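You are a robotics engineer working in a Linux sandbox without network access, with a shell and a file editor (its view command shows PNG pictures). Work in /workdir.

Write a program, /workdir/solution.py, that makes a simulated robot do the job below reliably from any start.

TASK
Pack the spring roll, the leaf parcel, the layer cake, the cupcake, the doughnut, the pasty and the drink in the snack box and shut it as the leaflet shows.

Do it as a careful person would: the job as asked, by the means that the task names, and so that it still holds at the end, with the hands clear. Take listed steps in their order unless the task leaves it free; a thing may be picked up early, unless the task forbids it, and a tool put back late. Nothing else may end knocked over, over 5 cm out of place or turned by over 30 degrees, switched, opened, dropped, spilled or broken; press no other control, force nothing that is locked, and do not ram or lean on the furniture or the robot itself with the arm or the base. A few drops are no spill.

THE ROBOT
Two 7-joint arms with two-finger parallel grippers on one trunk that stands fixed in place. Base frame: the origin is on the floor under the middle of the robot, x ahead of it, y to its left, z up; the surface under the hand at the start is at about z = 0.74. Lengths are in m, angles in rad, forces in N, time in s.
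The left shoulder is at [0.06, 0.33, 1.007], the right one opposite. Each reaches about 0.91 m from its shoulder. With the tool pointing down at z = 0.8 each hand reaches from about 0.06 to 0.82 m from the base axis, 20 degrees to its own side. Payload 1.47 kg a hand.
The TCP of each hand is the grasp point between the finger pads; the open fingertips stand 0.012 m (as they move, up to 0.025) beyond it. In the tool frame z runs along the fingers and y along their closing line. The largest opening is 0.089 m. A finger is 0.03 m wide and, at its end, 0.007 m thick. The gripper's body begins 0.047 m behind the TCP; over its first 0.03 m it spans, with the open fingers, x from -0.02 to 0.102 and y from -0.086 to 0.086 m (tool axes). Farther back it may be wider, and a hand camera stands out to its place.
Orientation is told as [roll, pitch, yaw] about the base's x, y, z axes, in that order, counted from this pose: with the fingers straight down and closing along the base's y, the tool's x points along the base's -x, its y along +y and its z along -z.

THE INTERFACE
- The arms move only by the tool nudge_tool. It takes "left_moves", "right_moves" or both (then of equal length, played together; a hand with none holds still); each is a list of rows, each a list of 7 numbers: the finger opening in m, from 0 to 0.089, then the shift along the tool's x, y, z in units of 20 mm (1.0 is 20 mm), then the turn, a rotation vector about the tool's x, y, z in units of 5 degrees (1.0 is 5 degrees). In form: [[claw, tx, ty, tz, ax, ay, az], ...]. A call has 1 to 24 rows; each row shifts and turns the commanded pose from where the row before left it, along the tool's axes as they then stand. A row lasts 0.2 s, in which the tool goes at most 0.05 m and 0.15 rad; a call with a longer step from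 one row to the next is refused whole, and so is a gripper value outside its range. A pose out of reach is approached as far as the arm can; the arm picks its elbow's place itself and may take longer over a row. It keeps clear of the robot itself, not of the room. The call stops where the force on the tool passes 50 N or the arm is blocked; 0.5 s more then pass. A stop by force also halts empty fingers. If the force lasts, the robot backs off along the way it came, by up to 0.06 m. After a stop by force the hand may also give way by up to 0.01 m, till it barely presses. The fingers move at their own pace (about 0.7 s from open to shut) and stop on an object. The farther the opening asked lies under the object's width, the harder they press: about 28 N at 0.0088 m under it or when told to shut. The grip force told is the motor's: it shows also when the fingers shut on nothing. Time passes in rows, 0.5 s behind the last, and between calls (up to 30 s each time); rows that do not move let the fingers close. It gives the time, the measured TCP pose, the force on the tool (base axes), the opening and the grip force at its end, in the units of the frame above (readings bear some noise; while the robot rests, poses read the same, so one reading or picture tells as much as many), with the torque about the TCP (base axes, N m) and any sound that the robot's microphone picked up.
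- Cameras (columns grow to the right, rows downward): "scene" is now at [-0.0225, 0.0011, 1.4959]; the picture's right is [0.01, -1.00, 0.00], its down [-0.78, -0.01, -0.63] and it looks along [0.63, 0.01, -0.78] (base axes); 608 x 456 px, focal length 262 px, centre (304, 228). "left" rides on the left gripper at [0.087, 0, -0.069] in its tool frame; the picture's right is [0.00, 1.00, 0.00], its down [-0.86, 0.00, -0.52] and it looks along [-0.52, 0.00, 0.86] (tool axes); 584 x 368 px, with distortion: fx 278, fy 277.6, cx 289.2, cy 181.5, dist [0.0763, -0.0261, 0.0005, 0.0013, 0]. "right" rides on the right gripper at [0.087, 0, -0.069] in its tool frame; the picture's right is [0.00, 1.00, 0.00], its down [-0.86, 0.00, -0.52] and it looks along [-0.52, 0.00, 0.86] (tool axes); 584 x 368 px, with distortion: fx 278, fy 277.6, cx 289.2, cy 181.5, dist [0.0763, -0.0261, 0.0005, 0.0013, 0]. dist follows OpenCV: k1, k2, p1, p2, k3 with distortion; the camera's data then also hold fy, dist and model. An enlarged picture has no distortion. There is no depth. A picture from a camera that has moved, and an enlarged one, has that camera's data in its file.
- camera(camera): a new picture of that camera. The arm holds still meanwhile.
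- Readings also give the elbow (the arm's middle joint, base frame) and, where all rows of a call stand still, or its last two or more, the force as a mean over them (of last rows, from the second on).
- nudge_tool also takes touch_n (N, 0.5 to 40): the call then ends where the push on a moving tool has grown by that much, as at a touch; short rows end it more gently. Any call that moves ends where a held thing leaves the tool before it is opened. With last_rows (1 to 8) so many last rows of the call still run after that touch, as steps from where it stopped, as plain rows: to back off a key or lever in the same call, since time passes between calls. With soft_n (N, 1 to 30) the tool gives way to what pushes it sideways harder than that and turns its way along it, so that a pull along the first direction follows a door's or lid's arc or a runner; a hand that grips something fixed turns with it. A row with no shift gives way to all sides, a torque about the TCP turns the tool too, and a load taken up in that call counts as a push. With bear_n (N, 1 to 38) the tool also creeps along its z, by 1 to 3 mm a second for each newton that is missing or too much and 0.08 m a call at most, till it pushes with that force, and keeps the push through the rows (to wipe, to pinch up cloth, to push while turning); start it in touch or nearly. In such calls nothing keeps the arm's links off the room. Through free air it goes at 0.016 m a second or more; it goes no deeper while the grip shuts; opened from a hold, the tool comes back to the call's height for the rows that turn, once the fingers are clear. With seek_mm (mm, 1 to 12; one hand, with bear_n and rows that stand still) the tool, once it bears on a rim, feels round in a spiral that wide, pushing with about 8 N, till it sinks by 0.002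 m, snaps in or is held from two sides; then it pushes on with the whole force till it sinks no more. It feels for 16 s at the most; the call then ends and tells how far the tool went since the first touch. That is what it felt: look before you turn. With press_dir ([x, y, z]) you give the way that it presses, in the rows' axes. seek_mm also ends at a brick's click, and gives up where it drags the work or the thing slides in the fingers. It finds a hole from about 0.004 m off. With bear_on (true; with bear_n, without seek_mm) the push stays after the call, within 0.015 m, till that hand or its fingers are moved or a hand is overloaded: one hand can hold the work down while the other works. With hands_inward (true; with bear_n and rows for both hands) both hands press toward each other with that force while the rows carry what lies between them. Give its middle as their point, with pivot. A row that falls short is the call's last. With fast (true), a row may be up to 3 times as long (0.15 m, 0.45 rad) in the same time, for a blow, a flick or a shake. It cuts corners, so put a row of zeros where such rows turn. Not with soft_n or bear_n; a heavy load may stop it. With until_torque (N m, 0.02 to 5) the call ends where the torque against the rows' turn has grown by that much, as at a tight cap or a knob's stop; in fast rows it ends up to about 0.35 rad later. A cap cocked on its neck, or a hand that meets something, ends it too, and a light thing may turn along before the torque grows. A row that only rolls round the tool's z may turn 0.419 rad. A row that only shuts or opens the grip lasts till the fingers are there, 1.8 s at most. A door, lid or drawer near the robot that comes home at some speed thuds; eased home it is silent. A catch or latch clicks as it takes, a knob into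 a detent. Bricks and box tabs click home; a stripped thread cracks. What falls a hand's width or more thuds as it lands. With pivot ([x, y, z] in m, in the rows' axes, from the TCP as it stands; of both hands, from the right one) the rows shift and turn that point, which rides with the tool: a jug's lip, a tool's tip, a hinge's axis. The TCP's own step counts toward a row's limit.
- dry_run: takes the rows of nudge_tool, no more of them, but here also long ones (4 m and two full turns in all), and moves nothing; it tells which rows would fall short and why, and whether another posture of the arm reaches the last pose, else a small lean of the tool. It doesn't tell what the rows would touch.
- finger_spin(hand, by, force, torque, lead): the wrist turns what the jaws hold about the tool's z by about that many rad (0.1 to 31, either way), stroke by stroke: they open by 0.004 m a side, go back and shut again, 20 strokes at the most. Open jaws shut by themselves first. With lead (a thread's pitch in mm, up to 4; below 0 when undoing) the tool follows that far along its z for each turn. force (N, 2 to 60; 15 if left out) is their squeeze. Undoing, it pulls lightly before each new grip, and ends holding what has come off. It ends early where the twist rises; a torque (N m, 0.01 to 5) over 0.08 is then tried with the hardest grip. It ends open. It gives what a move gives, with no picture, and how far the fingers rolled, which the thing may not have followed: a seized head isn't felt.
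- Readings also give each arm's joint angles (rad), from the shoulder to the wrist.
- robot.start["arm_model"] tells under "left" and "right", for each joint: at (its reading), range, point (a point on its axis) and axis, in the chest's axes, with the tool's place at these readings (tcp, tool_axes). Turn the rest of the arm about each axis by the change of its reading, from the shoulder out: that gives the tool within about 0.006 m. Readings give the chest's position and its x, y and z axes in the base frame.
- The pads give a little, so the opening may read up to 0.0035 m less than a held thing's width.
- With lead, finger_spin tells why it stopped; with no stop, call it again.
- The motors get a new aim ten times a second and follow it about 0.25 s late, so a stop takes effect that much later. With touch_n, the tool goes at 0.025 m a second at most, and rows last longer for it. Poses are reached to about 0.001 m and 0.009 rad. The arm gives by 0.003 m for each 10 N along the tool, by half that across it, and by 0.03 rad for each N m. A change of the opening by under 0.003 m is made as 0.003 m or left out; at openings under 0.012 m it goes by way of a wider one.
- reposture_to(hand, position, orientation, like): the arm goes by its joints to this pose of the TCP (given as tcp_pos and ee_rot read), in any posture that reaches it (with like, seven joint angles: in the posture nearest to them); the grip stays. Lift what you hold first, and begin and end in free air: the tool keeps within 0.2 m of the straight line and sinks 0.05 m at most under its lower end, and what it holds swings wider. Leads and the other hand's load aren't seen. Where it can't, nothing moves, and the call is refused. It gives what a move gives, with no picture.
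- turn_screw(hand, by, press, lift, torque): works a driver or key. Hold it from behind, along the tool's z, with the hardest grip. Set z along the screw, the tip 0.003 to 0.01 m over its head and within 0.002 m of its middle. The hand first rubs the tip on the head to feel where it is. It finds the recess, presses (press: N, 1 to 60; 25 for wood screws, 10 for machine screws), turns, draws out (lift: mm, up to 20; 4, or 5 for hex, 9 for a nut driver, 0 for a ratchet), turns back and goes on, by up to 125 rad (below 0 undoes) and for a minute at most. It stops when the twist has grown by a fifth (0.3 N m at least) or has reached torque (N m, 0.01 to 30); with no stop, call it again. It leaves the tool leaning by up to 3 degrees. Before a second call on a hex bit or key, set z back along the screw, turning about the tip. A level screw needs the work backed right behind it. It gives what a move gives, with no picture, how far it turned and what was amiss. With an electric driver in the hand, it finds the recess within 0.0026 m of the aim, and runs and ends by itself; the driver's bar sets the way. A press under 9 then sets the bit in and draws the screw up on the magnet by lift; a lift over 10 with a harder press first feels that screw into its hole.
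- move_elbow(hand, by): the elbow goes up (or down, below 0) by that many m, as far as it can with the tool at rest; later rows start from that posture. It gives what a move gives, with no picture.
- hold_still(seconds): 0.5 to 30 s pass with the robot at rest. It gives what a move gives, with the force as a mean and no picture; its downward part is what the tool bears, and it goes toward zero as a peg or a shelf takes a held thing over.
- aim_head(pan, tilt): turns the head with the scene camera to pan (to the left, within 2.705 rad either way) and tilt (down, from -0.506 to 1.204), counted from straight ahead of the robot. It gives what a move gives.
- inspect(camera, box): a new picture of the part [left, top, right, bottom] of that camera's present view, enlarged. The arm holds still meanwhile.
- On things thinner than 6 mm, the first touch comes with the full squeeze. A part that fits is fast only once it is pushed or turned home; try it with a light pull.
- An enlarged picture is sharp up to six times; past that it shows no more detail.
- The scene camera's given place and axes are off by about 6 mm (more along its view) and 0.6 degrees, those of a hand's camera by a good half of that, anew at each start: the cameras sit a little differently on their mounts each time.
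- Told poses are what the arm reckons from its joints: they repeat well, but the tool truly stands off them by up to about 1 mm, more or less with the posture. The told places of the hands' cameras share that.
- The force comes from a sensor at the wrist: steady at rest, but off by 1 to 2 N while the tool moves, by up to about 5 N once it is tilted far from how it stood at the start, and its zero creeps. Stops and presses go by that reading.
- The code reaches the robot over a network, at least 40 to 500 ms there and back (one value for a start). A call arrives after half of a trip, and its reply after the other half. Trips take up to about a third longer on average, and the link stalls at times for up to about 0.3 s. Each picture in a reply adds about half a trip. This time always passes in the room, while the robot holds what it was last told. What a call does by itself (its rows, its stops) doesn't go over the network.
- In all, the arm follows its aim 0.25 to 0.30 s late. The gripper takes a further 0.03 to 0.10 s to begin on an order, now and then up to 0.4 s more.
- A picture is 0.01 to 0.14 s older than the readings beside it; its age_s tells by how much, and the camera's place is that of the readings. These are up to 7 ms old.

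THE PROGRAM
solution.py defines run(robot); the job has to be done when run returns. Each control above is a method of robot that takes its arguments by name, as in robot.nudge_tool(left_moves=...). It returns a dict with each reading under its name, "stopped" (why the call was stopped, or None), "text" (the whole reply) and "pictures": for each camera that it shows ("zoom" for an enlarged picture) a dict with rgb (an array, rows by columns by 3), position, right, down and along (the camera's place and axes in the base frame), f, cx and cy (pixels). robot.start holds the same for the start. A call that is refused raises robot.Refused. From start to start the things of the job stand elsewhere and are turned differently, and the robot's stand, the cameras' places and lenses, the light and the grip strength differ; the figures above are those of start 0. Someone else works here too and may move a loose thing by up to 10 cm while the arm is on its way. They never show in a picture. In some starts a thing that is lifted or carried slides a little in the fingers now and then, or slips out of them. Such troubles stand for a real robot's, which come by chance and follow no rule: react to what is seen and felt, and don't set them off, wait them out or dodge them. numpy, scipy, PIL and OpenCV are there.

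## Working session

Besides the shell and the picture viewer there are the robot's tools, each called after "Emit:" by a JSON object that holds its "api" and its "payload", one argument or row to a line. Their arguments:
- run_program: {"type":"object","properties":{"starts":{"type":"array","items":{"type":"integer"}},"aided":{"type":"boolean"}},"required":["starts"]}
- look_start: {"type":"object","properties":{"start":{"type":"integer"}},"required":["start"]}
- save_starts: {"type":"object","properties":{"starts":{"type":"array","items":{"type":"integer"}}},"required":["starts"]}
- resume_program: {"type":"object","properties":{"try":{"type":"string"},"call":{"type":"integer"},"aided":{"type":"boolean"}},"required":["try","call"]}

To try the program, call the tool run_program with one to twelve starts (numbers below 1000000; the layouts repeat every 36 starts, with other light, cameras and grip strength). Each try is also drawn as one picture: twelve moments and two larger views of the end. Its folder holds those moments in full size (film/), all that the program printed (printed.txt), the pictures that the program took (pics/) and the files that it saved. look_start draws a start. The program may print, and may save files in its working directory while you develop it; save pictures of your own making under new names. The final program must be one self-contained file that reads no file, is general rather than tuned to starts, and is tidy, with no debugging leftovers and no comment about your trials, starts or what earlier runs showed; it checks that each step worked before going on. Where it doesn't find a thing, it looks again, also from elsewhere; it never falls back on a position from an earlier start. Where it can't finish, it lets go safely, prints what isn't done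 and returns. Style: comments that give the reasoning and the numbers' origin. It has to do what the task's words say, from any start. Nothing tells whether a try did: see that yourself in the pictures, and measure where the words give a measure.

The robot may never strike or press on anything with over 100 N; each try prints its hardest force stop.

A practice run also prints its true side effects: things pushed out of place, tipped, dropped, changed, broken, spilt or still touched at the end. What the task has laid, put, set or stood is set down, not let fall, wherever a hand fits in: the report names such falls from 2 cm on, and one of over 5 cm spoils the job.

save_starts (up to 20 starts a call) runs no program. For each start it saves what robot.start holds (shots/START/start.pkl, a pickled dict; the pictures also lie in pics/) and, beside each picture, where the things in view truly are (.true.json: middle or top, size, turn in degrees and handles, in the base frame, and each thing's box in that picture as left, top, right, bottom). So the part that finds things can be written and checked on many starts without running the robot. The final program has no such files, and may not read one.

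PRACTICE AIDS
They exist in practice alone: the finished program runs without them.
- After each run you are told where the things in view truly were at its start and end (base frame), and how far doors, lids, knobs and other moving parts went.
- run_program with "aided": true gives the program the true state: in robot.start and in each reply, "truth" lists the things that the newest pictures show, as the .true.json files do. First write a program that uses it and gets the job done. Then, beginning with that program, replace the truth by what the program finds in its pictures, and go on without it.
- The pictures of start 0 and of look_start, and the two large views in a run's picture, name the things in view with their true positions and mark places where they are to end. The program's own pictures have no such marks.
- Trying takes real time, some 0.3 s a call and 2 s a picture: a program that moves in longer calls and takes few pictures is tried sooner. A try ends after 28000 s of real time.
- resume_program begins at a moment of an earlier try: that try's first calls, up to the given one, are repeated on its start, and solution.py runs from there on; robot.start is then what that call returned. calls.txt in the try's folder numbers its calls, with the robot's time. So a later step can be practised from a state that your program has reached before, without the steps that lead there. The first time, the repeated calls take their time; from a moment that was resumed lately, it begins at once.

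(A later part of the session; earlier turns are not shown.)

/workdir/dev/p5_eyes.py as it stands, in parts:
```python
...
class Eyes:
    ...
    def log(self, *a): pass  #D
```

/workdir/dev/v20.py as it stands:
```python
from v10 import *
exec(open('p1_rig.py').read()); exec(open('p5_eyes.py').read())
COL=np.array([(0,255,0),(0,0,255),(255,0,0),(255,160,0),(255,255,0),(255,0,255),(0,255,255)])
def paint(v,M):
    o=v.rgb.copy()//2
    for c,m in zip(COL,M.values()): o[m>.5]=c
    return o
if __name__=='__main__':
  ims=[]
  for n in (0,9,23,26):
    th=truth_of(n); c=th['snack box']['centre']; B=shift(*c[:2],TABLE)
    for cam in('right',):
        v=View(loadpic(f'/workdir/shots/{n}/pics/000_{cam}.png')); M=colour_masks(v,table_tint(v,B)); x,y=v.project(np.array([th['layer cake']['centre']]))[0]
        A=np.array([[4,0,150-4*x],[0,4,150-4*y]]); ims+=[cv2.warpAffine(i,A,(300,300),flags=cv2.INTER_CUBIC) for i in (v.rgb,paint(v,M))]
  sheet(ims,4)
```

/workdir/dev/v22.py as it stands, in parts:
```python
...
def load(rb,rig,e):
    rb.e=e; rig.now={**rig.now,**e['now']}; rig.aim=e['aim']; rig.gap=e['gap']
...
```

```bash
cd /workdir/dev; cat p7_shut.py
```

```text
WINGS_IN = 94 * DEG  # a little past square, so that they pass inside the side walls
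LID_HALF = 38 * DEG  # the wings are caught behind the walls here, and there is still room for fingers on them
LID_SHUT = 91 * DEG  # arm and card give by a degree
FLAP_IN = 126 * DEG  # from 102 degrees on, the flap's tip swings inside the front wall; the rest is to spare
LEVER = .045         # from the flap's crease to each fingertip
WING_LEANS = np.array([12, 22, 32])  # the more the hand leans, the farther off the box may stand
WING_STEPS = [(0, fold) for fold in np.linspace(0, WINGS_IN, 20)] + [(lid, WINGS_IN) for lid in np.linspace(0, LID_HALF, 21)]


def wing_pinch(box, lid, fold, side, lean, place=(.042, .109)):
    """Holds a wing by its faces, with the fingertips at place (out, along the lid; by default its top corner).
    The hand leans outward from the lid's direction by lean degrees."""
    return wing_frame(box, lid, fold, side) @ shift(0, side * place[0], place[1]) @ turn(x=-side * lean * DEG) \
        @ turn(z=side * 90 * DEG) @ DOWN @ shift(z=-tip_depth(0))


def wing_way(box, side, lean):
    """Down on the open wing, in with it, and on with the lid."""
    way = [wing_pinch(box, *step, side, lean) for step in WING_STEPS]
    return [way[0] @ shift(z=-.05)] + way


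def wing_holds(box, side):
    """Ways to a folded wing from the front, about level: 0.01 over the rim, and as far under the flap tip's arc."""
    return np.array([[wing_pinch(box, LID_HALF, 89 * DEG, side, lean, (.044, .07)) @ shift(z=-back) for back in (.08, 0)]
                     for lean in (52, 49)])


def flap_vee(box, lid, fold, about, lift=0.0):
    """A row with one fingertip on the flap's back. From a right angle on, the other one lies on the lid, and
    the hand points along the middle of that V: so neither slides on the card, which would drag the box."""
    half = (np.pi - max(fold, 90 * DEG)) / 2
    T, gap = lid_frame(box, lid) @ turn(y=min(half, 20 * DEG + fold / 3)), 2 * LEVER * np.sin(half)
    T[:3, 3] = apply(flap_frame(box, lid, fold), [(.001 + lift, 0, LEVER)])[0]
    return T @ shift(gap / 2) @ turn(z=about) @ DOWN @ shift(z=-tip_depth(gap)), gap


def lid_press(box, lid, lean, gap, about):
    """A row with the rear fingertip where flap_vee leaves it on the lid."""
    T = box @ turn(y=-lean)
    T[:3, 3] = apply(lid_frame(box, lid), [(.001, 0, LID - LEVER)])[0]
    return T @ shift(-gap / 2) @ turn(z=about) @ DOWN @ shift(z=-tip_depth(gap)), gap


def tuck_rows(box, about):
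    """The rows that fold the flap, and those that then lower the lid: up to 72 degrees with the flap held in,
    and, as its tip is then behind the front wall, the rest of the way with one finger on the lid."""
    lids = np.linspace(LID_HALF, 72 * DEG, 20)
    gap = flap_vee(box, 0, FLAP_IN, about)[1]
    return ([flap_vee(box, LID_HALF, 0, about, lift) for lift in (.06, .04, .02, .01)]
            + [flap_vee(box, LID_HALF, fold, about) for fold in np.linspace(0, FLAP_IN, 24)],
            [flap_vee(box, lid, FLAP_IN, about) for lid in lids]
            + [lid_press(box, lids[-1], lean, gap, about) for lean in np.linspace(lids[-1] - (np.pi - FLAP_IN) / 2, 0, 8)]
            + [lid_press(box, lids[-1], 0, wider, about) for wider in np.linspace(gap, .065, 4)]
            + [lid_press(box, lid, 0, .065, about) for lid in np.linspace(lids[-1], LID_SHUT, 12)])


class Shutter(Hands):
    def play(self, ways, what):
        if not self.rig.follow(ways):
            print(self.rig.now['text'][:300])  #D
            raise Stuck(f"something stopped the hand at {what}")

    def get_to(self, hand, ways, what, costs=0.0):
        """Like go, for ways that touch the box. Where there's no route, it tries again from the hand's own side."""
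        for _ in range(2):
            best = self.go(hand, ways, hand_balls(self.rig.gap[hand]), self.scene.room(), costs, work=self.scene.slabs())
            if best is not None:
                return best
            self.withdraw(hand)
        raise Stuck(f"the {hand} hand doesn't get to {what}")

    def pinched(self):
        return all(.001 < self.rig.now[hand + "_width"] < .005 for hand in HANDS)  # a wing reads 0.0019

    def pinch_wings(self):
        """Gives each hand's way from there."""
        rig, scene, leans = self.rig, self.scene, {}
        rig.fingers(left=.03, right=.03)
        for _ in range(4):
            box = scene.box
            for hand in HANDS:
                ways = np.array([wing_way(box, SIDE[hand], lean)[::4] for lean in WING_LEANS])
                leans[hand] = WING_LEANS[self.get_to(hand, ways, "its wing", WING_LEANS / 20)]
            for hand in HANDS:
                self.eyes.look(hand)
            if apart(box, scene.box) < .01:
                ways = {hand: wing_way(scene.box, SIDE[hand], leans[hand]) for hand in HANDS}
                if rig.follow({hand: [(blend(rig.aim[hand], way[1], s), .03) for s in (.4, .7, 1)]
                               for hand, way in ways.items()}, touch_n=4):
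                    rig.fingers(left=0, right=0)
                    if self.pinched():
                        return ways
                print('pinch', [rig.now[h + '_width'] for h in HANDS])  #D
                for hand in HANDS:
                    self.let_go_wing(hand)
        raise Stuck("the fingers don't get hold of the wings")

    def fold_wings(self):
        """Folds both wings in, and lowers the lid by them until they are behind the side walls."""
        ways = self.pinch_wings()
        self.scene.folds = LID_HALF, WINGS_IN, 0
        self.play({hand: [(T, 0) for T in way[1:]] for hand, way in ways.items()}, "the wings")
        if not self.pinched():
            raise Stuck("a wing slipped out of the fingers")

    def let_go_wing(self, hand):
        self.rig.fingers(**{hand: .03})
        self.rig.glide(hand, self.rig.aim[hand] @ shift(z=-.06))

    def step_aside(self, hand):
        """Lets go of the wing and moves off to the side, where the wrist has room to turn."""
        self.let_go_wing(hand)
        self.rig.glide(hand, shift(y=SIDE[hand] * .1) @ self.rig.aim[hand])

    def tuck_flap(self):
        """The flap takes 2 N to fold, which would swing the lid and shift the box: one hand holds both by a wing."""
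        rig, scene = self.rig, self.scene
        box, room = scene.box, scene.room()
        choices = [tuck_rows(box, about * DEG) for about in (90, -90)]
        tucks = np.array([[T for T, _ in (fold + lower)[::3]] for fold, lower in choices])
        holder, folder = min((HANDS, HANDS[::-1]), key=lambda hands:
                             self.plan.postures(hands[0], wing_holds(box, SIDE[hands[0]]), hand_balls(.03), room)[1].min()
                             + self.plan.postures(hands[1], tucks, hand_balls(.05), room)[1].min())
        self.step_aside(holder)
        holds = wing_holds(box, SIDE[holder])
        out, hold = holds[self.get_to(holder, holds, "the folded wing")]
        rig.glide(holder, hold, .015)
        rig.fingers(**{holder: 0})
        if not self.pinched():
            raise Stuck("the fingers don't get hold of the folded wing")
        self.step_aside(folder)
        rig.fingers(**{folder: choices[0][0][0][1]})
        fold, lower = choices[self.get_to(folder, tucks, "the flap")]
        self.play({folder: fold}, "the flap")
        scene.folds = LID_HALF, WINGS_IN, FLAP_IN
        rig.fingers(**{holder: .016})
        rig.glide(holder, out, .015)
        self.withdraw(holder)
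        self.play({folder: lower}, "the lid")
        rig.glide(folder, shift(z=.08) @ rig.aim[folder])
        scene.folds = 90 * DEG, 90 * DEG, 90 * DEG

    def looks_shut(self):
        self.make_way("right")
        self.rig.fingers(right=.089)
        return self.face("right", apply(self.scene.box, [(-.02, 0, RIM)])[0], .25, yaws=(0,)) and self.eyes.sees_shut("right")

    def press_lid(self):
        self.rig.fingers(right=.065)
        ways = np.array([[shift(z=up) @ lid_press(self.scene.box, LID_SHUT, 0, .065, about * DEG)[0] for up in (.08, 0)]
                         for about in (90, -90)])
        over, down = ways[self.get_to("right", ways, "the lid")]
        self.rig.glide("right", down, touch_n=8)
        self.rig.glide("right", over)

    def shut(self):
        for hand in HANDS:
            self.withdraw(hand)
        self.fold_wings()
        self.tuck_flap()
        self.withdraw("right")
        if not self.looks_shut():
            self.press_lid()
            if not self.looks_shut():
                raise Stuck("the lid doesn't lie flush with its wings and flap inside")
        self.withdraw("right")


def let_go(rig):
    """Opens the fingers a little and draws them back the way they point."""
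    for hand in HANDS:
        rig.fingers(**{hand: max(rig.gap[hand] + LOOSE, .03)})
        rig.glide(hand, rig.aim[hand] @ shift(z=-.08), touch_n=5)


def run(robot):
    rig, scene = Rig(robot), Scene(np.eye(4))
    try:
        eyes = Eyes(rig)
        scene, packer = eyes.scene, Packer(rig, eyes)
        packer.survey()
        report(eyes)  #D
        packer.pack_all()
        Shutter(rig, eyes).shut()
    except (Stuck, robot.Refused) as trouble:
        let_go(rig)
        left_out = [name for name in FOODS if scene.in_box(name) is None]
        print(f"Stopped, as {trouble}. Not packed: {', '.join(left_out) or 'nothing'}. The box isn't shut.")
    else:
        print("All seven are in the box, and it is shut.")
```

Emit:
{"api": "run_program", "payload": {
  "starts": [54,58,59,60,61,62],
  "aided": true
}}

```text
start 54: the program ran to its end; ended at 627 s after 359 calls; force stops 0; side effects: none; picture: runs/053_start54/film.png
truly, at the start (base frame, m): spring roll middle [0.382, -0.306, 0.753], turned 142.0 degrees; snack box inside top [0.559, -0.04, 0.742], turned -90.0 degrees; leaf parcel middle [0.458, -0.22, 0.752], turned -89.0 degrees; layer cake middle [0.561, -0.211, 0.752], turned 78.0 degrees; cupcake middle [0.633, 0.234, 0.759], turned -165.0 degrees; doughnut middle [0.793, 0.079, 0.751], turned 145.0 degrees; pasty middle [0.731, 0.305, 0.75], turned 129.0 degrees; snack box middle [0.555, -0.04, 0.741], turned -90.0 degrees; snack box left lid wing middle [0.628, 0.085, 0.886], turned to 0.0 degrees (shut 90.0, open 0.0); snack box left wall top middle [0.555, 0.064, 0.811], turned to 90.0 degrees (shut 90.0, open 0.0); snack box right lid wing middle [0.629, -0.164, 0.886], turned to 0.0 degrees (shut 90.0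, open 0.0); snack box tuck flap middle [0.629, -0.04, 0.988], turned to 0.0 degrees (shut 90.0, open 0.0); snack box right wall top middle [0.555, -0.144, 0.811], turned to 90.0 degrees (shut 90.0, open 0.0); snack box left front ear middle [0.515, 0.064, 0.774], turned to 89.6 degrees (shut 90.0, open 0.0); snack box left outer wall middle [0.555, 0.066, 0.776], turned to 89.6 degrees (shut 90.0, open 0.0); snack box left inner wall middle [0.555, 0.061, 0.776], turned to 90.0 degrees (shut 90.0, open 0.0)
truly, at the end (base frame, m): spring roll middle [0.539, 0.032, 0.755], turned -179.0 degrees; doughnut middle [0.599, -0.015, 0.753], turned 20.0 degrees; pasty middle [0.531, -0.023, 0.752], turned 0.0 degrees; snack box middle [0.557, -0.042, 0.741], turned -90.0 degrees; short teal divider middle [0.485, 0.455, 0.768], turned -90.0 degrees; long white divider middle [0.525, 0.455, 0.768], turned -90.0 degrees; snack box right front ear middle [0.516, -0.145, 0.775], turned to 89.6 degrees (shut 90.0, open 0.0); snack box right wall top middle [0.556, -0.146, 0.811], turned to 90.2 degrees (shut 90.0, open 0.0); divider rack middle [0.525, 0.455, 0.75], turned -90.0 degrees; long white divider middle [0.565, 0.455, 0.768], turned -90.0 degrees; snack box right lid wing middle [0.554, -0.14, 0.782], turned to 88.6 degrees (shut 90.0, open 0.0); snack box right outer wall middle [0.556, -0.148, 0.776], turned to 89.6 degrees (shut 90.0, open 0.0); snack box front wall middle [0.483, -0.042, 0.776], turned to 89.2 degrees (shut 90.0, open 0.0); snack box tuck flap middle [0.485, -0.042, 0.776], turned to 89.5 degrees (shut 90.0, open 0.0); snack box left wall top middle [0.558, 0.062, 0.811], turned to 90.3 degrees (shut 90.0, open 0.0); snack box lid middle [0.557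, -0.042, 0.809], turned to 90.2 degrees (shut 90.0, open 0.0)
truly, parts that move: snack box left lid wing turns from 90 (shut) to 0 (open) degrees: 0 at the start, -0.2 to 94 on the way, 88.6 at the end; snack box left wall top turns from 90 (shut) to 0 (open) degrees: 90 at the start, 89.9 to 90.5 on the way, 90.3 at the end; snack box right lid wing turns from 90 (shut) to 0 (open) degrees: 0 at the start, 0 to 94.6 on the way, 88.6 at the end; snack box tuck flap turns from 90 (shut) to 0 (open) degrees: 0 at the start, 0 to 128 on the way, 89.5 at the end; snack box right wall top turns from 90 (shut) to 0 (open) degrees: 90 at the start, 89.9 to 90.4 on the way, 90.2 at the end; snack box left front ear turns from 90 (shut) to 0 (open) degrees: 89.6 at the start, 89.6 to 89.6 on the way, 89.6 at the end; snack box left outer wall turns from 90 (shut) to 0 (open) degrees: 89.6 at the start, 89.6 to 89.7 on the way, 89.7 at the end; snack box left inner wall turns from 90 (shut) to 0 (open) degrees: 90 at the start, 89.7 to 90 on the way, 89.7 at the end
leaflet [ 0.166 -0.317] 2.9 0.35
survey t27 box [ 1. -1.] spri 3 leaf 1 laye 1 cupc 2 doug 1 past 2 drin 1
sprin r 0.8 0.0 ok s p t82
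leaf  r 0.8 0.0 ok s p p t151
layer r 1.0 0.0 ok   gap 27.6 w 27.9 0.3 1.7
 s p t214
cupca l 0.7 0.0 ok s p t271
dough l 2.5 0.4 aside
dough l 1.0 0.0 ok s p t372
pasty l 1.4 0.2 ok s 0,-3/-5 t419
drink room [-0.04 -0.08] []
drink l 2.4 0.6 aside
 room 3drink l 0.5 0.0 ok room 0 s -9,-6/0 t523
shut 0.89 0.88 0.77 0.68
All seven are in the box, and it is shut.

start 58: the program ran to its end; ended at 540 s after 324 calls; force stops 0; side effects: none; picture: runs/053_start58/film.png
truly, at the start (base frame, m): snack box inside top [0.559, -0.14, 0.742], turned -90.0 degrees; leaf parcel middle [0.461, -0.37, 0.752], turned -28.0 degrees; layer cake middle [0.586, -0.375, 0.752], turned -174.0 degrees; cupcake middle [0.483, 0.176, 0.759], turned -116.0 degrees; doughnut middle [0.743, 0.142, 0.751], turned 175.0 degrees; pasty middle [0.468, 0.024, 0.75], turned -144.0 degrees; drink middle [0.607, 0.051, 0.76], turned -114.0 degrees; snack box middle [0.555, -0.14, 0.741], turned -90.0 degrees; snack box tuck flap middle [0.629, -0.14, 0.988], turned to 0.0 degrees (shut 90.0, open 0.0); snack box right lid wing middle [0.629, -0.264, 0.886], turned to 0.0 degrees (shut 90.0, open 0.0); snack box right wall top middle [0.555, -0.244, 0.811], turned to 90.0 degrees (shut 90.0, open 0.0); snack box left lid wing middle [0.629, -0.015, 0.886], turned to 0.0 degrees (shut 90.0, open 0.0); snack box right front ear middle [0.515, -0.243, 0.774], turned to 89.6 degrees (shut 90.0, open 0.0); snack box lid middle [0.629, -0.14, 0.883], turned to 0.0 degrees (shut 90.0, open 0.0); snack box left wall top middle [0.555, -0.036, 0.811], turned to 90.0 degrees (shut 90.0, open 0.0); snack box right outer wall middle [0.555, -0.246, 0.776], turned to 89.6 degrees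 (shut 90.0, open 0.0)
truly, at the end (base frame, m): spring roll middle [0.538, -0.066, 0.755], turned 1.0 degrees; snack box inside top [0.558, -0.14, 0.742], turned -91.0 degrees; doughnut middle [0.597, -0.114, 0.753], turned 162.0 degrees; pasty middle [0.529, -0.12, 0.752], turned 180.0 degrees; snack box middle [0.554, -0.14, 0.741], turned -91.0 degrees; short teal divider middle [0.485, 0.355, 0.768], turned -90.0 degrees; long white divider middle [0.525, 0.355, 0.768], turned -90.0 degrees; snack box right wall top middle [0.553, -0.243, 0.811], turned to 90.4 degrees (shut 90.0, open 0.0); snack box right front ear middle [0.513, -0.243, 0.775], turned to 89.6 degrees (shut 90.0, open 0.0); divider rack middle [0.525, 0.355, 0.75], turned -90.0 degrees; long white divider middle [0.565, 0.355, 0.768], turned -90.0 degrees; snack box right lid wing middle [0.551, -0.238, 0.783], turned to 88.6 degrees (shut 90.0, open 0.0); snack box right outer wall middle [0.553, -0.246, 0.776], turned to 89.6 degrees (shut 90.0, open 0.0); snack box front wall middle [0.48, -0.139, 0.776], turned to 89.2 degrees (shut 90.0, open 0.0); snack box tuck flap middle [0.482, -0.139, 0.777], turned to 90.0 degrees (shut 90.0, open 0.0); snack box lid middle [0.554, -0.14, 0.81], turned to 89.7 degrees (shut 90.0, open 0.0)
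truly, parts that move: snack box tuck flap turns from 90 (shut) to 0 (open) degrees: 0 at the start, 0 to 125.8 on the way, 90 at the end; snack box right lid wing turns from 90 (shut) to 0 (open) degrees: 0 at the start, -0.2 to 94.6 on the way, 88.6 at the end; snack box right wall top turns from 90 (shut) to 0 (open) degrees: 90 at the start, 90 to 90.5 on the way, 90.4 at the end; snack box left lid wing turns from 90 (shut) to 0 (open) degrees: 0 at the start, -0.3 to 94.5 on the way, 88.6 at the end; snack box right front ear turns from 90 (shut) to 0 (open) degrees: 89.6 at the start, 89.6 to 89.7 on the way, 89.6 at the end; snack box lid turns from 90 (shut) to 0 (open) degrees: 0 at the start, -0.2 to 89.7 on the way, 89.7 at the end; snack box left wall top turns from 90 (shut) to 0 (open) degrees: 90 at the start, 89.9 to 90.4 on the way, 90.2 at the end; snack box right outer wall turns from 90 (shut) to 0 (open) degrees: 89.6 at the start, 89.6 to 89.8 on the way, 89.6 at the end
leaflet [ 0.206 -0.298] -0.8 0.38
survey t29 box [-2.  1.] spri 1 leaf 3 laye 4 cupc 2 doug 0 past 1 drin 1
spring roll room [-0.12  0.  ] []
sprin r 0.8 0.0 ok s p t105
leaf  r 1.2 0.4 ok s p p t170
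layer r 0.8 0.0 ok s p t228
cupca l 0.7 0.0 ok s p t280
dough l 0.9 0.0 ok s p t335
pasty room [-0.08 -0.04] []
pasty l 0.9 0.0 ok s t394
drink l 0.4 0.0 ok s t434
shut 0.88 0.87 0.76 0.74
All seven are in the box, and it is shut.

start 59: the program ran to its end; ended at 636 s after 379 calls; force stops 0; side effects: none; picture: runs/053_start59/film.png
truly, at the start (base frame, m): spring roll middle [0.545, -0.262, 0.753], turned -168.0 degrees; snack box inside top [0.609, -0.09, 0.742], turned -90.0 degrees; leaf parcel middle [0.757, -0.031, 0.752], turned 26.0 degrees; layer cake middle [0.445, -0.043, 0.752], turned -36.0 degrees; cupcake middle [0.618, 0.261, 0.759], turned 25.0 degrees; doughnut middle [0.636, 0.173, 0.751], turned 2.0 degrees; pasty middle [0.468, 0.166, 0.75], turned 70.0 degrees; drink middle [0.815, 0.105, 0.76], turned 123.0 degrees; snack box middle [0.605, -0.09, 0.741], turned -90.0 degrees; snack box tuck flap middle [0.679, -0.09, 0.988], turned to 0.0 degrees (shut 90.0, open 0.0); snack box right wall top middle [0.605, -0.194, 0.811], turned to 90.0 degrees (shut 90.0, open 0.0); snack box front wall middle [0.532, -0.09, 0.776], turned to 90.0 degrees (shut 90.0, open 0.0); snack box right lid wing middle [0.679, -0.214, 0.886], turned to 0.0 degrees (shut 90.0, open 0.0); snack box left wall top middle [0.605, 0.014, 0.811], turned to 90.0 degrees (shut 90.0, open 0.0); snack box left lid wing middle [0.678, 0.035, 0.886], turned to 0.0 degrees (shut 90.0, open 0.0); snack box lid middle [0.679, -0.09, 0.883], turned to 0.0 degrees (shut 90.0, open 0.0)
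truly, at the end (base frame, m): spring roll middle [0.589, -0.015, 0.755], turned -178.0 degrees; doughnut middle [0.65, -0.061, 0.753], turned -6.0 degrees; pasty middle [0.579, -0.07, 0.752], turned -180.0 degrees; snack box middle [0.608, -0.088, 0.741], turned -90.0 degrees; short teal divider middle [0.535, 0.405, 0.768], turned -90.0 degrees; long white divider middle [0.575, 0.405, 0.768], turned -90.0 degrees; snack box right front ear middle [0.569, -0.192, 0.775], turned to 89.6 degrees (shut 90.0, open 0.0); divider rack middle [0.575, 0.405, 0.75], turned -90.0 degrees; snack box right wall top middle [0.609, -0.192, 0.811], turned to 90.2 degrees (shut 90.0, open 0.0); long white divider middle [0.615, 0.405, 0.768], turned -90.0 degrees; snack box right lid wing middle [0.607, -0.187, 0.783], turned to 88.6 degrees (shut 90.0, open 0.0); snack box right outer wall middle [0.609, -0.194, 0.776], turned to 89.6 degrees (shut 90.0, open 0.0); snack box front wall middle [0.535, -0.089, 0.776], turned to 89.2 degrees (shut 90.0, open 0.0); snack box tuck flap middle [0.537, -0.089, 0.777], turned to 90.1 degrees (shut 90.0, open 0.0); snack box lid middle [0.608, -0.088, 0.81], turned to 89.5 degrees (shut 90.0, open 0.0)
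truly, parts that move: snack box tuck flap turns from 90 (shut) to 0 (open) degrees: 0 at the start, 0 to 125.1 on the way, 90.1 at the end; snack box right wall top turns from 90 (shut) to 0 (open) degrees: 90 at the start, 90 to 90.4 on the way, 90.2 at the end; snack box front wall turns from 90 (shut) to 0 (open) degrees: 90 at the start, 89.2 to 90 on the way, 89.2 at the end; snack box right lid wing turns from 90 (shut) to 0 (open) degrees: 0 at the start, -0.1 to 94.1 on the way, 88.6 at the end; snack box left wall top turns from 90 (shut) to 0 (open) degrees: 90 at the start, 89.7 to 90 on the way, 89.8 at the end; snack box left lid wing turns from 90 (shut) to 0 (open) degrees: 0 at the start, 0 to 94.5 on the way, 89 at the end; snack box lid turns from 90 (shut) to 0 (open) degrees: 0 at the start, -0.2 to 89.5 on the way, 89.5 at the end; snack box right inner wall turns from 90 (shut) to 0 (open) degrees: 90 at the start, 89.7 to 90.1 on the way, 89.7 at the end
leaflet [ 0.181 -0.386] 4.5 0.35
survey t27 box [1. 0.] spri 1 leaf 2 laye 3 cupc 5 doug 4 past 3 drin 8
sprin r 1.9 0.4 ok s p t82
leaf parcel room [-0.2   0.04] ['layer cake']
layer r 0.8 0.0 okleaf parcel room [-0.2   0.04] []
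leaf  r 1.3 0.4 ok s p p t214
layer r 0.8 0.0 ok s p t268
cupca l 0.7 0.0 ok s p t320
dough l 0.9 0.0 ok s p -4,0/0 true+[5. 1.] t373
pasty l 1.2 0.2 ok s -1,-4/7 t421
drink l 2.1 0.4 aside
 room 3   on lifting None
drink l 2.1 0.4 aside
 room 3   gap 51.1 w 54.4 15.7 16.1
drink l 0.4 0.0 ok room 3   gap 51.1 w 54.8 16.9 17.0
 s 15,-1/0 t529
shut 0.86 0.86 0.77 0.69
All seven are in the box, and it is shut.

start 60: the program ran to its end; ended at 422 s after 260 calls; force stops 0; side effects: snack doughnut was dropped, not set down; doughnut was let fall 14 cm into its place; picture: runs/053_start60/film.png
truly, at the start (base frame, m): spring roll middle [0.559, -0.326, 0.753], turned 12.0 degrees; snack box inside top [0.609, -0.14, 0.742], turned -90.0 degrees; leaf parcel middle [0.739, -0.055, 0.752], turned 169.0 degrees; layer cake middle [0.496, -0.472, 0.752], turned 177.0 degrees; cupcake middle [0.445, -0.111, 0.759], turned -7.0 degrees; doughnut middle [0.576, 0.095, 0.751], turned -103.0 degrees; drink middle [0.709, 0.062, 0.76], turned 123.0 degrees; snack box middle [0.605, -0.14, 0.741], turned -90.0 degrees; snack box right lid wing middle [0.679, -0.264, 0.886], turned to 0.0 degrees (shut 90.0, open 0.0); snack box right wall top middle [0.605, -0.244, 0.811], turned to 90.0 degrees (shut 90.0, open 0.0); snack box tuck flap middle [0.679, -0.14, 0.988], turned to 0.0 degrees (shut 90.0, open 0.0); snack box left lid wing middle [0.679, -0.015, 0.886], turned to 0.0 degrees (shut 90.0, open 0.0); snack box left wall top middle [0.605, -0.036, 0.811], turned to 90.0 degrees (shut 90.0, open 0.0); snack box left front ear middle [0.565, -0.036, 0.774], turned to 89.6 degrees (shut 90.0, open 0.0); snack box right outer wall middle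 [0.605, -0.246, 0.776], turned to 89.6 degrees (shut 90.0, open 0.0); snack box right inner wall middle [0.605, -0.241, 0.776], turned to 90.0 degrees (shut 90.0, open 0.0)
truly, at the end (base frame, m): spring roll middle [0.39, -0.064, 0.755], turned 179.0 degrees; snack box inside top [0.41, -0.137, 0.742], turned -90.0 degrees; leaf parcel middle [0.442, -0.208, 0.754], turned -180.0 degrees; layer cake middle [0.372, -0.21, 0.754], turned 0.0 degrees; cupcake middle [0.451, -0.164, 0.761], turned -69.0 degrees; doughnut middle [0.828, 0.08, 0.751], turned -64.0 degrees; drink middle [0.709, 0.062, 0.76], turned 123.0 degrees; snack box middle [0.406, -0.137, 0.741], turned -90.0 degrees; snack box left lid wing middle [0.48, -0.013, 0.886], turned to 0.0 degrees (shut 90.0, open 0.0); snack box right lid wing middle [0.48, -0.262, 0.886], turned to 0.0 degrees (shut 90.0, open 0.0); snack box tuck flap middle [0.48, -0.137, 0.988], turned to 0.0 degrees (shut 90.0, open 0.0); snack box right wall top middle [0.406, -0.241, 0.811], turned to 89.8 degrees (shut 90.0, open 0.0); clear gift box lid middle [0.735, 0.355, 0.771], turned -90.0 degrees; long white divider middle [0.615, 0.355, 0.768], turned -90.0 degrees; snack box lid middle [0.48, -0.137, 0.883], turned to 0.0 degrees (shut 90.0, open 0.0); long white divider middle [0.575, 0.355, 0.768], turned -90.0 degrees
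truly, parts that move: snack box right lid wing turns from 90 (shut) to 0 (open) degrees: 0 at the start, 0 to 0 on the way, 0 at the end; snack box right wall top turns from 90 (shut) to 0 (open) degrees: 90 at the start, 89.8 to 90 on the way, 89.8 at the end; snack box tuck flap turns from 90 (shut) to 0 (open) degrees: 0 at the start, 0 to 0 on the way, 0 at the end; snack box left lid wing turns from 90 (shut) to 0 (open) degrees: 0 at the start, 0 to 0 on the way, 0 at the end; snack box left wall top turns from 90 (shut) to 0 (open) degrees: 90 at the start, 89.9 to 90 on the way, 89.9 at the end; snack box left front ear turns from 90 (shut) to 0 (open) degrees: 89.6 at the start, 89.6 to 89.6 on the way, 89.6 at the end; snack box right outer wall turns from 90 (shut) to 0 (open) degrees: 89.6 at the start, 89.6 to 89.7 on the way, 89.7 at the end; snack box right inner wall turns from 90 (shut) to 0 (open) degrees: 90 at the start, 90 to 90.5 on the way, 90.4 at the end
leaflet [ 0.191 -0.387] 0.3 0.43
survey t23 box [1. 2.] spri 2 leaf 5 laye 2 cupc 4 doug 1 past 2 drin 3
sprin r 1.3 0.0 ok s p t73
leaf parcel room [-0.2  0. ] ['cupcake']
cupca r 0.7 0.0 okleaf parcel room [-0.2  0. ] []
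leaf  r 1.0 0.2 ok s p p t205
layer r 0.8 0.0 ok s p t259
cupca l 0.7 0.0 ok s p t311
dough l 0.9 0.0 ok   gap 49.5 w 50.1 15.4 0.8
   lost on the way
   !! t=413 heard: thu
Stopped, as the doughnut can't be found. Not packed: doughnut, pasty, drink. The box isn't shut.

start 61: the program ran to its end; ended at 621 s after 357 calls; force stops 0; side effects: none; picture: runs/053_start61/film.png
truly, at the start (base frame, m): spring roll middle [0.346, -0.208, 0.753], turned 108.0 degrees; snack box inside top [0.559, -0.09, 0.742], turned -90.0 degrees; leaf parcel middle [0.65, -0.263, 0.752], turned -11.0 degrees; layer cake middle [0.606, -0.421, 0.752], turned -145.0 degrees; cupcake middle [0.569, 0.2, 0.759], turned -163.0 degrees; drink middle [0.746, 0.204, 0.76], turned 91.0 degrees; snack box middle [0.555, -0.09, 0.741], turned -90.0 degrees; snack box right lid wing middle [0.629, -0.214, 0.886], turned to 0.0 degrees (shut 90.0, open 0.0); snack box right wall top middle [0.555, -0.194, 0.811], turned to 90.0 degrees (shut 90.0, open 0.0); snack box left lid wing middle [0.628, 0.035, 0.886], turned to 0.0 degrees (shut 90.0, open 0.0); snack box left wall top middle [0.555, 0.014, 0.811], turned to 90.0 degrees (shut 90.0, open 0.0); snack box right outer wall middle [0.555, -0.196, 0.776], turned to 89.6 degrees (shut 90.0, open 0.0); snack box right inner wall middle [0.555, -0.191, 0.776], turned to 90.0 degrees (shut 90.0, open 0.0); snack box tuck flap middle [0.629, -0.09, 0.988], turned to 0.0 degrees (shut 90.0, open 0.0); snack box left outer wall middle [0.555, 0.016, 0.776], turned to 89.6 degrees (shut 90.0, open 0.0); snack box left inner wall middle [0.555, 0.011, 0.776], turned to 90.0 degrees (shut 90.0, open 0.0)
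truly, at the end (base frame, m): spring roll middle [0.541, -0.018, 0.755], turned -179.0 degrees; doughnut middle [0.599, -0.065, 0.753], turned -123.0 degrees; pasty middle [0.53, -0.075, 0.752], turned 180.0 degrees; snack box middle [0.557, -0.09, 0.741], turned -90.0 degrees; short teal divider middle [0.485, 0.405, 0.768], turned -90.0 degrees; long white divider middle [0.525, 0.405, 0.768], turned -90.0 degrees; snack box right front ear middle [0.516, -0.194, 0.775], turned to 89.6 degrees (shut 90.0, open 0.0); snack box right wall top middle [0.557, -0.194, 0.811], turned to 90.1 degrees (shut 90.0, open 0.0); divider rack middle [0.525, 0.405, 0.75], turned -90.0 degrees; long white divider middle [0.565, 0.405, 0.768], turned -90.0 degrees; snack box right lid wing middle [0.554, -0.189, 0.783], turned to 88.5 degrees (shut 90.0, open 0.0); snack box right outer wall middle [0.556, -0.196, 0.776], turned to 89.6 degrees (shut 90.0, open 0.0); snack box front wall middle [0.483, -0.09, 0.776], turned to 89.2 degrees (shut 90.0, open 0.0); snack box tuck flap middle [0.485, -0.09, 0.777], turned to 90.0 degrees (shut 90.0, open 0.0); snack box lid middle [0.557, -0.09, 0.81], turned to 89.7 degrees (shut 90.0, open 0.0); clear gift box lid middle [0.685, 0.405, 0.771], turned -90.0 degrees
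truly, parts that move: snack box right lid wing turns from 90 (shut) to 0 (open) degrees: 0 at the start, -0.5 to 94.2 on the way, 88.5 at the end; snack box right wall top turns from 90 (shut) to 0 (open) degrees: 90 at the start, 90 to 90.2 on the way, 90.1 at the end; snack box left lid wing turns from 90 (shut) to 0 (open) degrees: 0 at the start, 0 to 94.4 on the way, 88.6 at the end; snack box left wall top turns from 90 (shut) to 0 (open) degrees: 90 at the start, 89.9 to 90.4 on the way, 90.2 at the end; snack box right outer wall turns from 90 (shut) to 0 (open) degrees: 89.6 at the start, 89.6 to 90 on the way, 89.6 at the end; snack box right inner wall turns from 90 (shut) to 0 (open) degrees: 90 at the start, 89.9 to 90.2 on the way, 89.9 at the end; snack box tuck flap turns from 90 (shut) to 0 (open) degrees: 0 at the start, 0 to 125.2 on the way, 90 at the end; snack box left outer wall turns from 90 (shut) to 0 (open) degrees: 89.6 at the start, 89.6 to 90 on the way, 89.7 at the end
leaflet [ 0.189 -0.353] 9.1 0.34
survey t27 box [ 0. -2.] spri 10 leaf 8 laye 8 cupc 2 doug 2 past 2 drin 3
sprin r 0.8 0.0 ok s p t79
leaf parcel room [-0.04  0.04] []
leaf  r 0.7 0.0 ok s p p t166
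layer r 0.8 0.0 ok s p t222
cupca l 0.7 0.0 ok s p t277
doughnut room [-0.08  0.  ] []
dough l 2.6 0.4 aside
dough l 0.9 0.0 ok s p t400
pasty room [-0.16  0.  ] []
pasty r 0.9 0.0 ok s -2,-6/1 t466
drink l 0.4 0.0 ok room 2 s 15,-3/0 t511
shut 0.84 0.85 0.79 0.63
All seven are in the box, and it is shut.

start 62: the program ran to its end; ended at 667 s after 361 calls; force stops 0; side effects: none; picture: runs/053_start62/film.png
truly, at the start (base frame, m): spring roll middle [0.55, -0.181, 0.753], turned 121.0 degrees; snack box inside top [0.609, 0.01, 0.742], turned -90.0 degrees; leaf parcel middle [0.675, -0.191, 0.752], turned 14.0 degrees; layer cake middle [0.461, -0.138, 0.752], turned 57.0 degrees; cupcake middle [0.54, 0.258, 0.759], turned -156.0 degrees; doughnut middle [0.737, 0.14, 0.751], turned -40.0 degrees; pasty middle [0.825, 0.335, 0.75], turned 95.0 degrees; snack box middle [0.605, 0.01, 0.741], turned -90.0 degrees; snack box left wall top middle [0.605, 0.114, 0.811], turned to 90.0 degrees (shut 90.0, open 0.0); snack box left front ear middle [0.565, 0.114, 0.774], turned to 89.6 degrees (shut 90.0, open 0.0); snack box left lid wing middle [0.678, 0.135, 0.886], turned to 0.0 degrees (shut 90.0, open 0.0); snack box left outer wall middle [0.605, 0.116, 0.776], turned to 89.6 degrees (shut 90.0, open 0.0); snack box left inner wall middle [0.605, 0.111, 0.776], turned to 90.0 degrees (shut 90.0, open 0.0); snack box right wall top middle [0.605, -0.094, 0.811], turned to 90.0 degrees (shut 90.0, open 0.0); snack box front wall middle [0.531, 0.01, 0.776], turned to 90.0 degrees (shut 90.0, open 0.0); snack box tuck flap middle [0.679, 0.01, 0.988], turned to 0.0 degrees (shut 90.0, open 0.0)
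truly, at the end (base frame, m): spring roll middle [0.594, 0.087, 0.755], turned -180.0 degrees; doughnut middle [0.653, 0.037, 0.753], turned -23.0 degrees; pasty middle [0.584, 0.032, 0.752], turned -1.0 degrees; snack box middle [0.61, 0.011, 0.741], turned -91.0 degrees; short teal divider middle [0.535, 0.505, 0.768], turned -90.0 degrees; long white divider middle [0.575, 0.505, 0.768], turned -90.0 degrees; snack box left wall top middle [0.611, 0.115, 0.811], turned to 90.1 degrees (shut 90.0, open 0.0); divider rack middle [0.575, 0.505, 0.75], turned -90.0 degrees; snack box right wall top middle [0.609, -0.093, 0.811], turned to 90.2 degrees (shut 90.0, open 0.0); snack box left lid wing middle [0.609, 0.109, 0.783], turned to 88.5 degrees (shut 90.0, open 0.0); long white divider middle [0.615, 0.505, 0.768], turned -90.0 degrees; snack box left outer wall middle [0.612, 0.117, 0.776], turned to 89.6 degrees (shut 90.0, open 0.0); snack box left inner wall middle [0.611, 0.112, 0.776], turned to 89.9 degrees (shut 90.0, open 0.0); snack box right inner wall middle [0.609, -0.09, 0.776], turned to 89.7 degrees (shut 90.0, open 0.0); snack box front wall middle [0.536, 0.012, 0.776], turned to 89.2 degrees (shut 90.0, open 0.0); snack box tuck flap middle [0.538, 0.012, 0.777], turned to 90.0 degrees (shut 90.0, open 0.0)
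truly, parts that move: snack box left wall top turns from 90 (shut) to 0 (open) degrees: 90 at the start, 89.9 to 90.2 on the way, 90.1 at the end; snack box left front ear turns from 90 (shut) to 0 (open) degrees: 89.6 at the start, 89.6 to 89.7 on the way, 89.6 at the end; snack box left lid wing turns from 90 (shut) to 0 (open) degrees: 0 at the start, 0 to 94.8 on the way, 88.5 at the end; snack box left outer wall turns from 90 (shut) to 0 (open) degrees: 89.6 at the start, 89.6 to 90 on the way, 89.6 at the end; snack box left inner wall turns from 90 (shut) to 0 (open) degrees: 90 at the start, 89.9 to 90.2 on the way, 89.9 at the end; snack box right wall top turns from 90 (shut) to 0 (open) degrees: 90 at the start, 89.9 to 90.4 on the way, 90.2 at the end; snack box front wall turns from 90 (shut) to 0 (open) degrees: 90 at the start, 89.2 to 90 on the way, 89.2 at the end; snack box tuck flap turns from 90 (shut) to 0 (open) degrees: 0 at the start, 0 to 126.1 on the way, 90 at the end
leaflet [ 0.163 -0.3  ] -6.0 0.34
survey t27 box [4. 1.] spri 3 leaf 1 laye 3 cupc 1 doug 4 past 1 drin 4
sprin r 0.7 0.0 ok s p t88
leaf  r 2.5 0.4 ok s p p t168
layer r 0.8 0.0 ok s box+[-3. -0.] p t222
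cupca l 0.7 0.0 ok s p t277
doughnut room [-0.04 -0.04] []
dough l 1.1 0.0 ok s p t360
pasty l 3.2 0.9 aside
   blocked at stage 0
pasty l 4.7 2.2 aside
pasty l 1.0 0.0 ok s t468
drink l 2.3 0.6 aside
 room 2drink l 0.5 0.0 ok room 2 s -10,0/0 t561
shut 0.93 0.90 0.78 0.72
All seven are in the box, and it is shut.
```

```bash
cd /workdir/runs/053_start60; ls; ls pics | tail -30; tail -45 calls.txt | cut -c1-260
```

```text
calls.txt
film
film.png
log.pkl
pics
printed.txt
solution.py
248_left.json
248_left.png
253_left.json
253_left.png
260_scene.json
260_scene.png
262_right.json
262_right.png
264_right.json
264_right.png
267_right.json
267_right.png
269_right.json
269_right.png
272_right.json
272_right.png
275_left.json
275_left.png
278_right.json
278_right.png
280_right.json
280_right.png
284_left.json
284_left.png
287_right.json
287_right.png
289_right.json
289_right.png
293_left.json
293_left.png
216 341.8 s reposture_to
217 343.3 s reposture_to
218 344.6 s reposture_to
219 344.6 s camera
220 346.0 s hold_still
221 347.0 s hold_still
222 348.1 s hold_still
223 351.4 s reposture_to
224 353.9 s reposture_to
225 354.0 s camera
226 358.6 s reposture_to
227 358.6 s camera
228 360.4 s reposture_to
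229 360.5 s camera
230 363.1 s reposture_to
231 366.5 s reposture_to
232 366.6 s camera
233 369.5 s reposture_to
234 369.5 s camera
235 372.7 s reposture_to
236 372.8 s camera
237 376.0 s reposture_to
238 378.7 s reposture_to
239 378.7 s camera
240 381.5 s reposture_to
241 383.8 s reposture_to
242 383.9 s camera
243 386.7 s reposture_to
244 386.7 s camera
245 390.8 s reposture_to
246 393.7 s reposture_to
247 393.8 s camera
248 397.3 s reposture_to
249 400.9 s reposture_to
250 400.9 s camera
251 402.8 s reposture_to
252 402.8 s camera
253 405.9 s reposture_to
254 407.5 s reposture_to
255 410.6 s reposture_to
256 410.7 s camera
257 413.1 s nudge_tool
258 416.9 s nudge_tool
259 417.9 s nudge_tool
260 421.6 s nudge_tool
```

View /workdir/runs/053_start60/film.png

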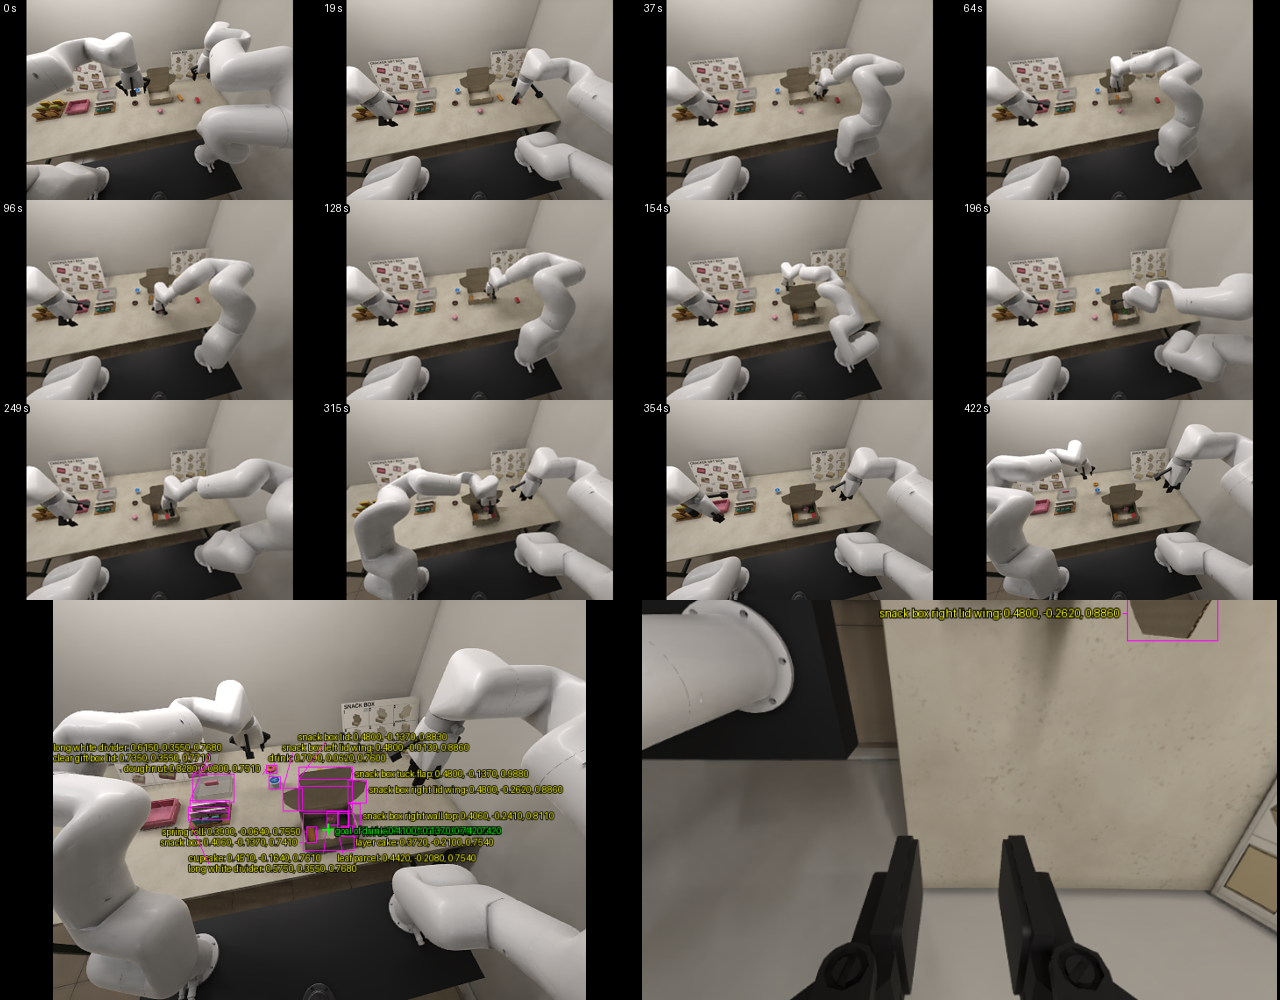

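```bash
cd /workdir/dev; cat v23.py; python3 - <<'E'
import pickle
L=pickle.load(open('/workdir/runs/053_start60/log.pkl','rb'))
for i,e in enumerate(L):
    if e['now']['t']>310 and e['now']['t']<360: print(i,e['tag'],e['camera'],e['now']['t'],e['now']['left_width'],e['now']['left_finger_force'],e['aim']['left'][:3,3].round(3),e['truth'].get('doughnut',{}).get('centre'),e['truth'].get('doughnut',{}).get('tilt'))
E
```

```text
from v20 import *
ims=[]; cache={}
for a in sys.argv[1:]:
    r,i=a.split(':'); r=r if '_' in r else '030_start'+r
    if r not in cache: cache[r]=setup(r)
    E,W=cache[r]; e=E[int(i)]; v=view_of(e); M=colour_masks(v,W[e['camera']])
    im=np.hstack([v.rgb,paint(v,M)]); im=cv2.resize(im,None,fx=.68,fy=.68,interpolation=cv2.INTER_AREA); cv2.putText(im,a+' '+e['tag'],(3,12),0,.45,(255,255,0)); ims.append(im)
sheet(ims,2)
41 leave push cupcake  left 311.4 0.0255 0.0 [ 0.409 -0.161  0.869] [0.576, 0.095, 0.751] 0
42 pick pack doughnut 0 left 321.9 0.0756 0.1 [0.579 0.097 0.845] [0.576, 0.095, 0.751] 0
43 pick pack doughnut 1 left 325.5 0.0756 0.0 [0.576 0.096 0.8  ] [0.576, 0.095, 0.751] 0
44 pick pack doughnut 2 left 329.1 0.0756 0.0 [0.577 0.097 0.765] [0.576, 0.095, 0.751] 0
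45 sag pick doughnut 2 left 337.7 0.0501 1.0 [0.577 0.097 0.795] [0.576, 0.096, 0.781] 0
46 sag put doughnut  left 344.6 0.0501 0.6 [ 0.403 -0.128  0.862] [0.401, -0.128, 0.847] 0
47 search pack doughnut  scene 353.9 0.0501 0.6 [0.33 0.36 1.02] [0.331, 0.359, 1.006] 0
48 search pack doughnut  right 358.6 0.0501 1.0 [0.33 0.36 1.02] [0.331, 0.359, 1.006] 0
```

```bash
cd /workdir/dev; cat v20.py; python3 v23.py 053_start60:45 053_start60:46 053_start60:44 053_start60:48
```

```text
from v10 import *
exec(open('p1_rig.py').read()); exec(open('p5_eyes.py').read())
COL=np.array([(0,255,0),(0,0,255),(255,0,0),(255,160,0),(255,255,0),(255,0,255),(0,255,255)])
def paint(v,M):
    o=v.rgb.copy()//2
    for c,m in zip(COL,M.values()): o[m>.5]=c
    return o
if __name__=='__main__':
  ims=[]
  for n in (0,9,23,26):
    th=truth_of(n); c=th['snack box']['centre']; B=shift(*c[:2],TABLE)
    for cam in('right',):
        v=View(loadpic(f'/workdir/shots/{n}/pics/000_{cam}.png')); M=colour_masks(v,table_tint(v,B)); x,y=v.project(np.array([th['layer cake']['centre']]))[0]
        A=np.array([[4,0,150-4*x],[0,4,150-4*y]]); ims+=[cv2.warpAffine(i,A,(300,300),flags=cv2.INTER_CUBIC) for i in (v.rgb,paint(v,M))]
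  sheet(ims,4)
```

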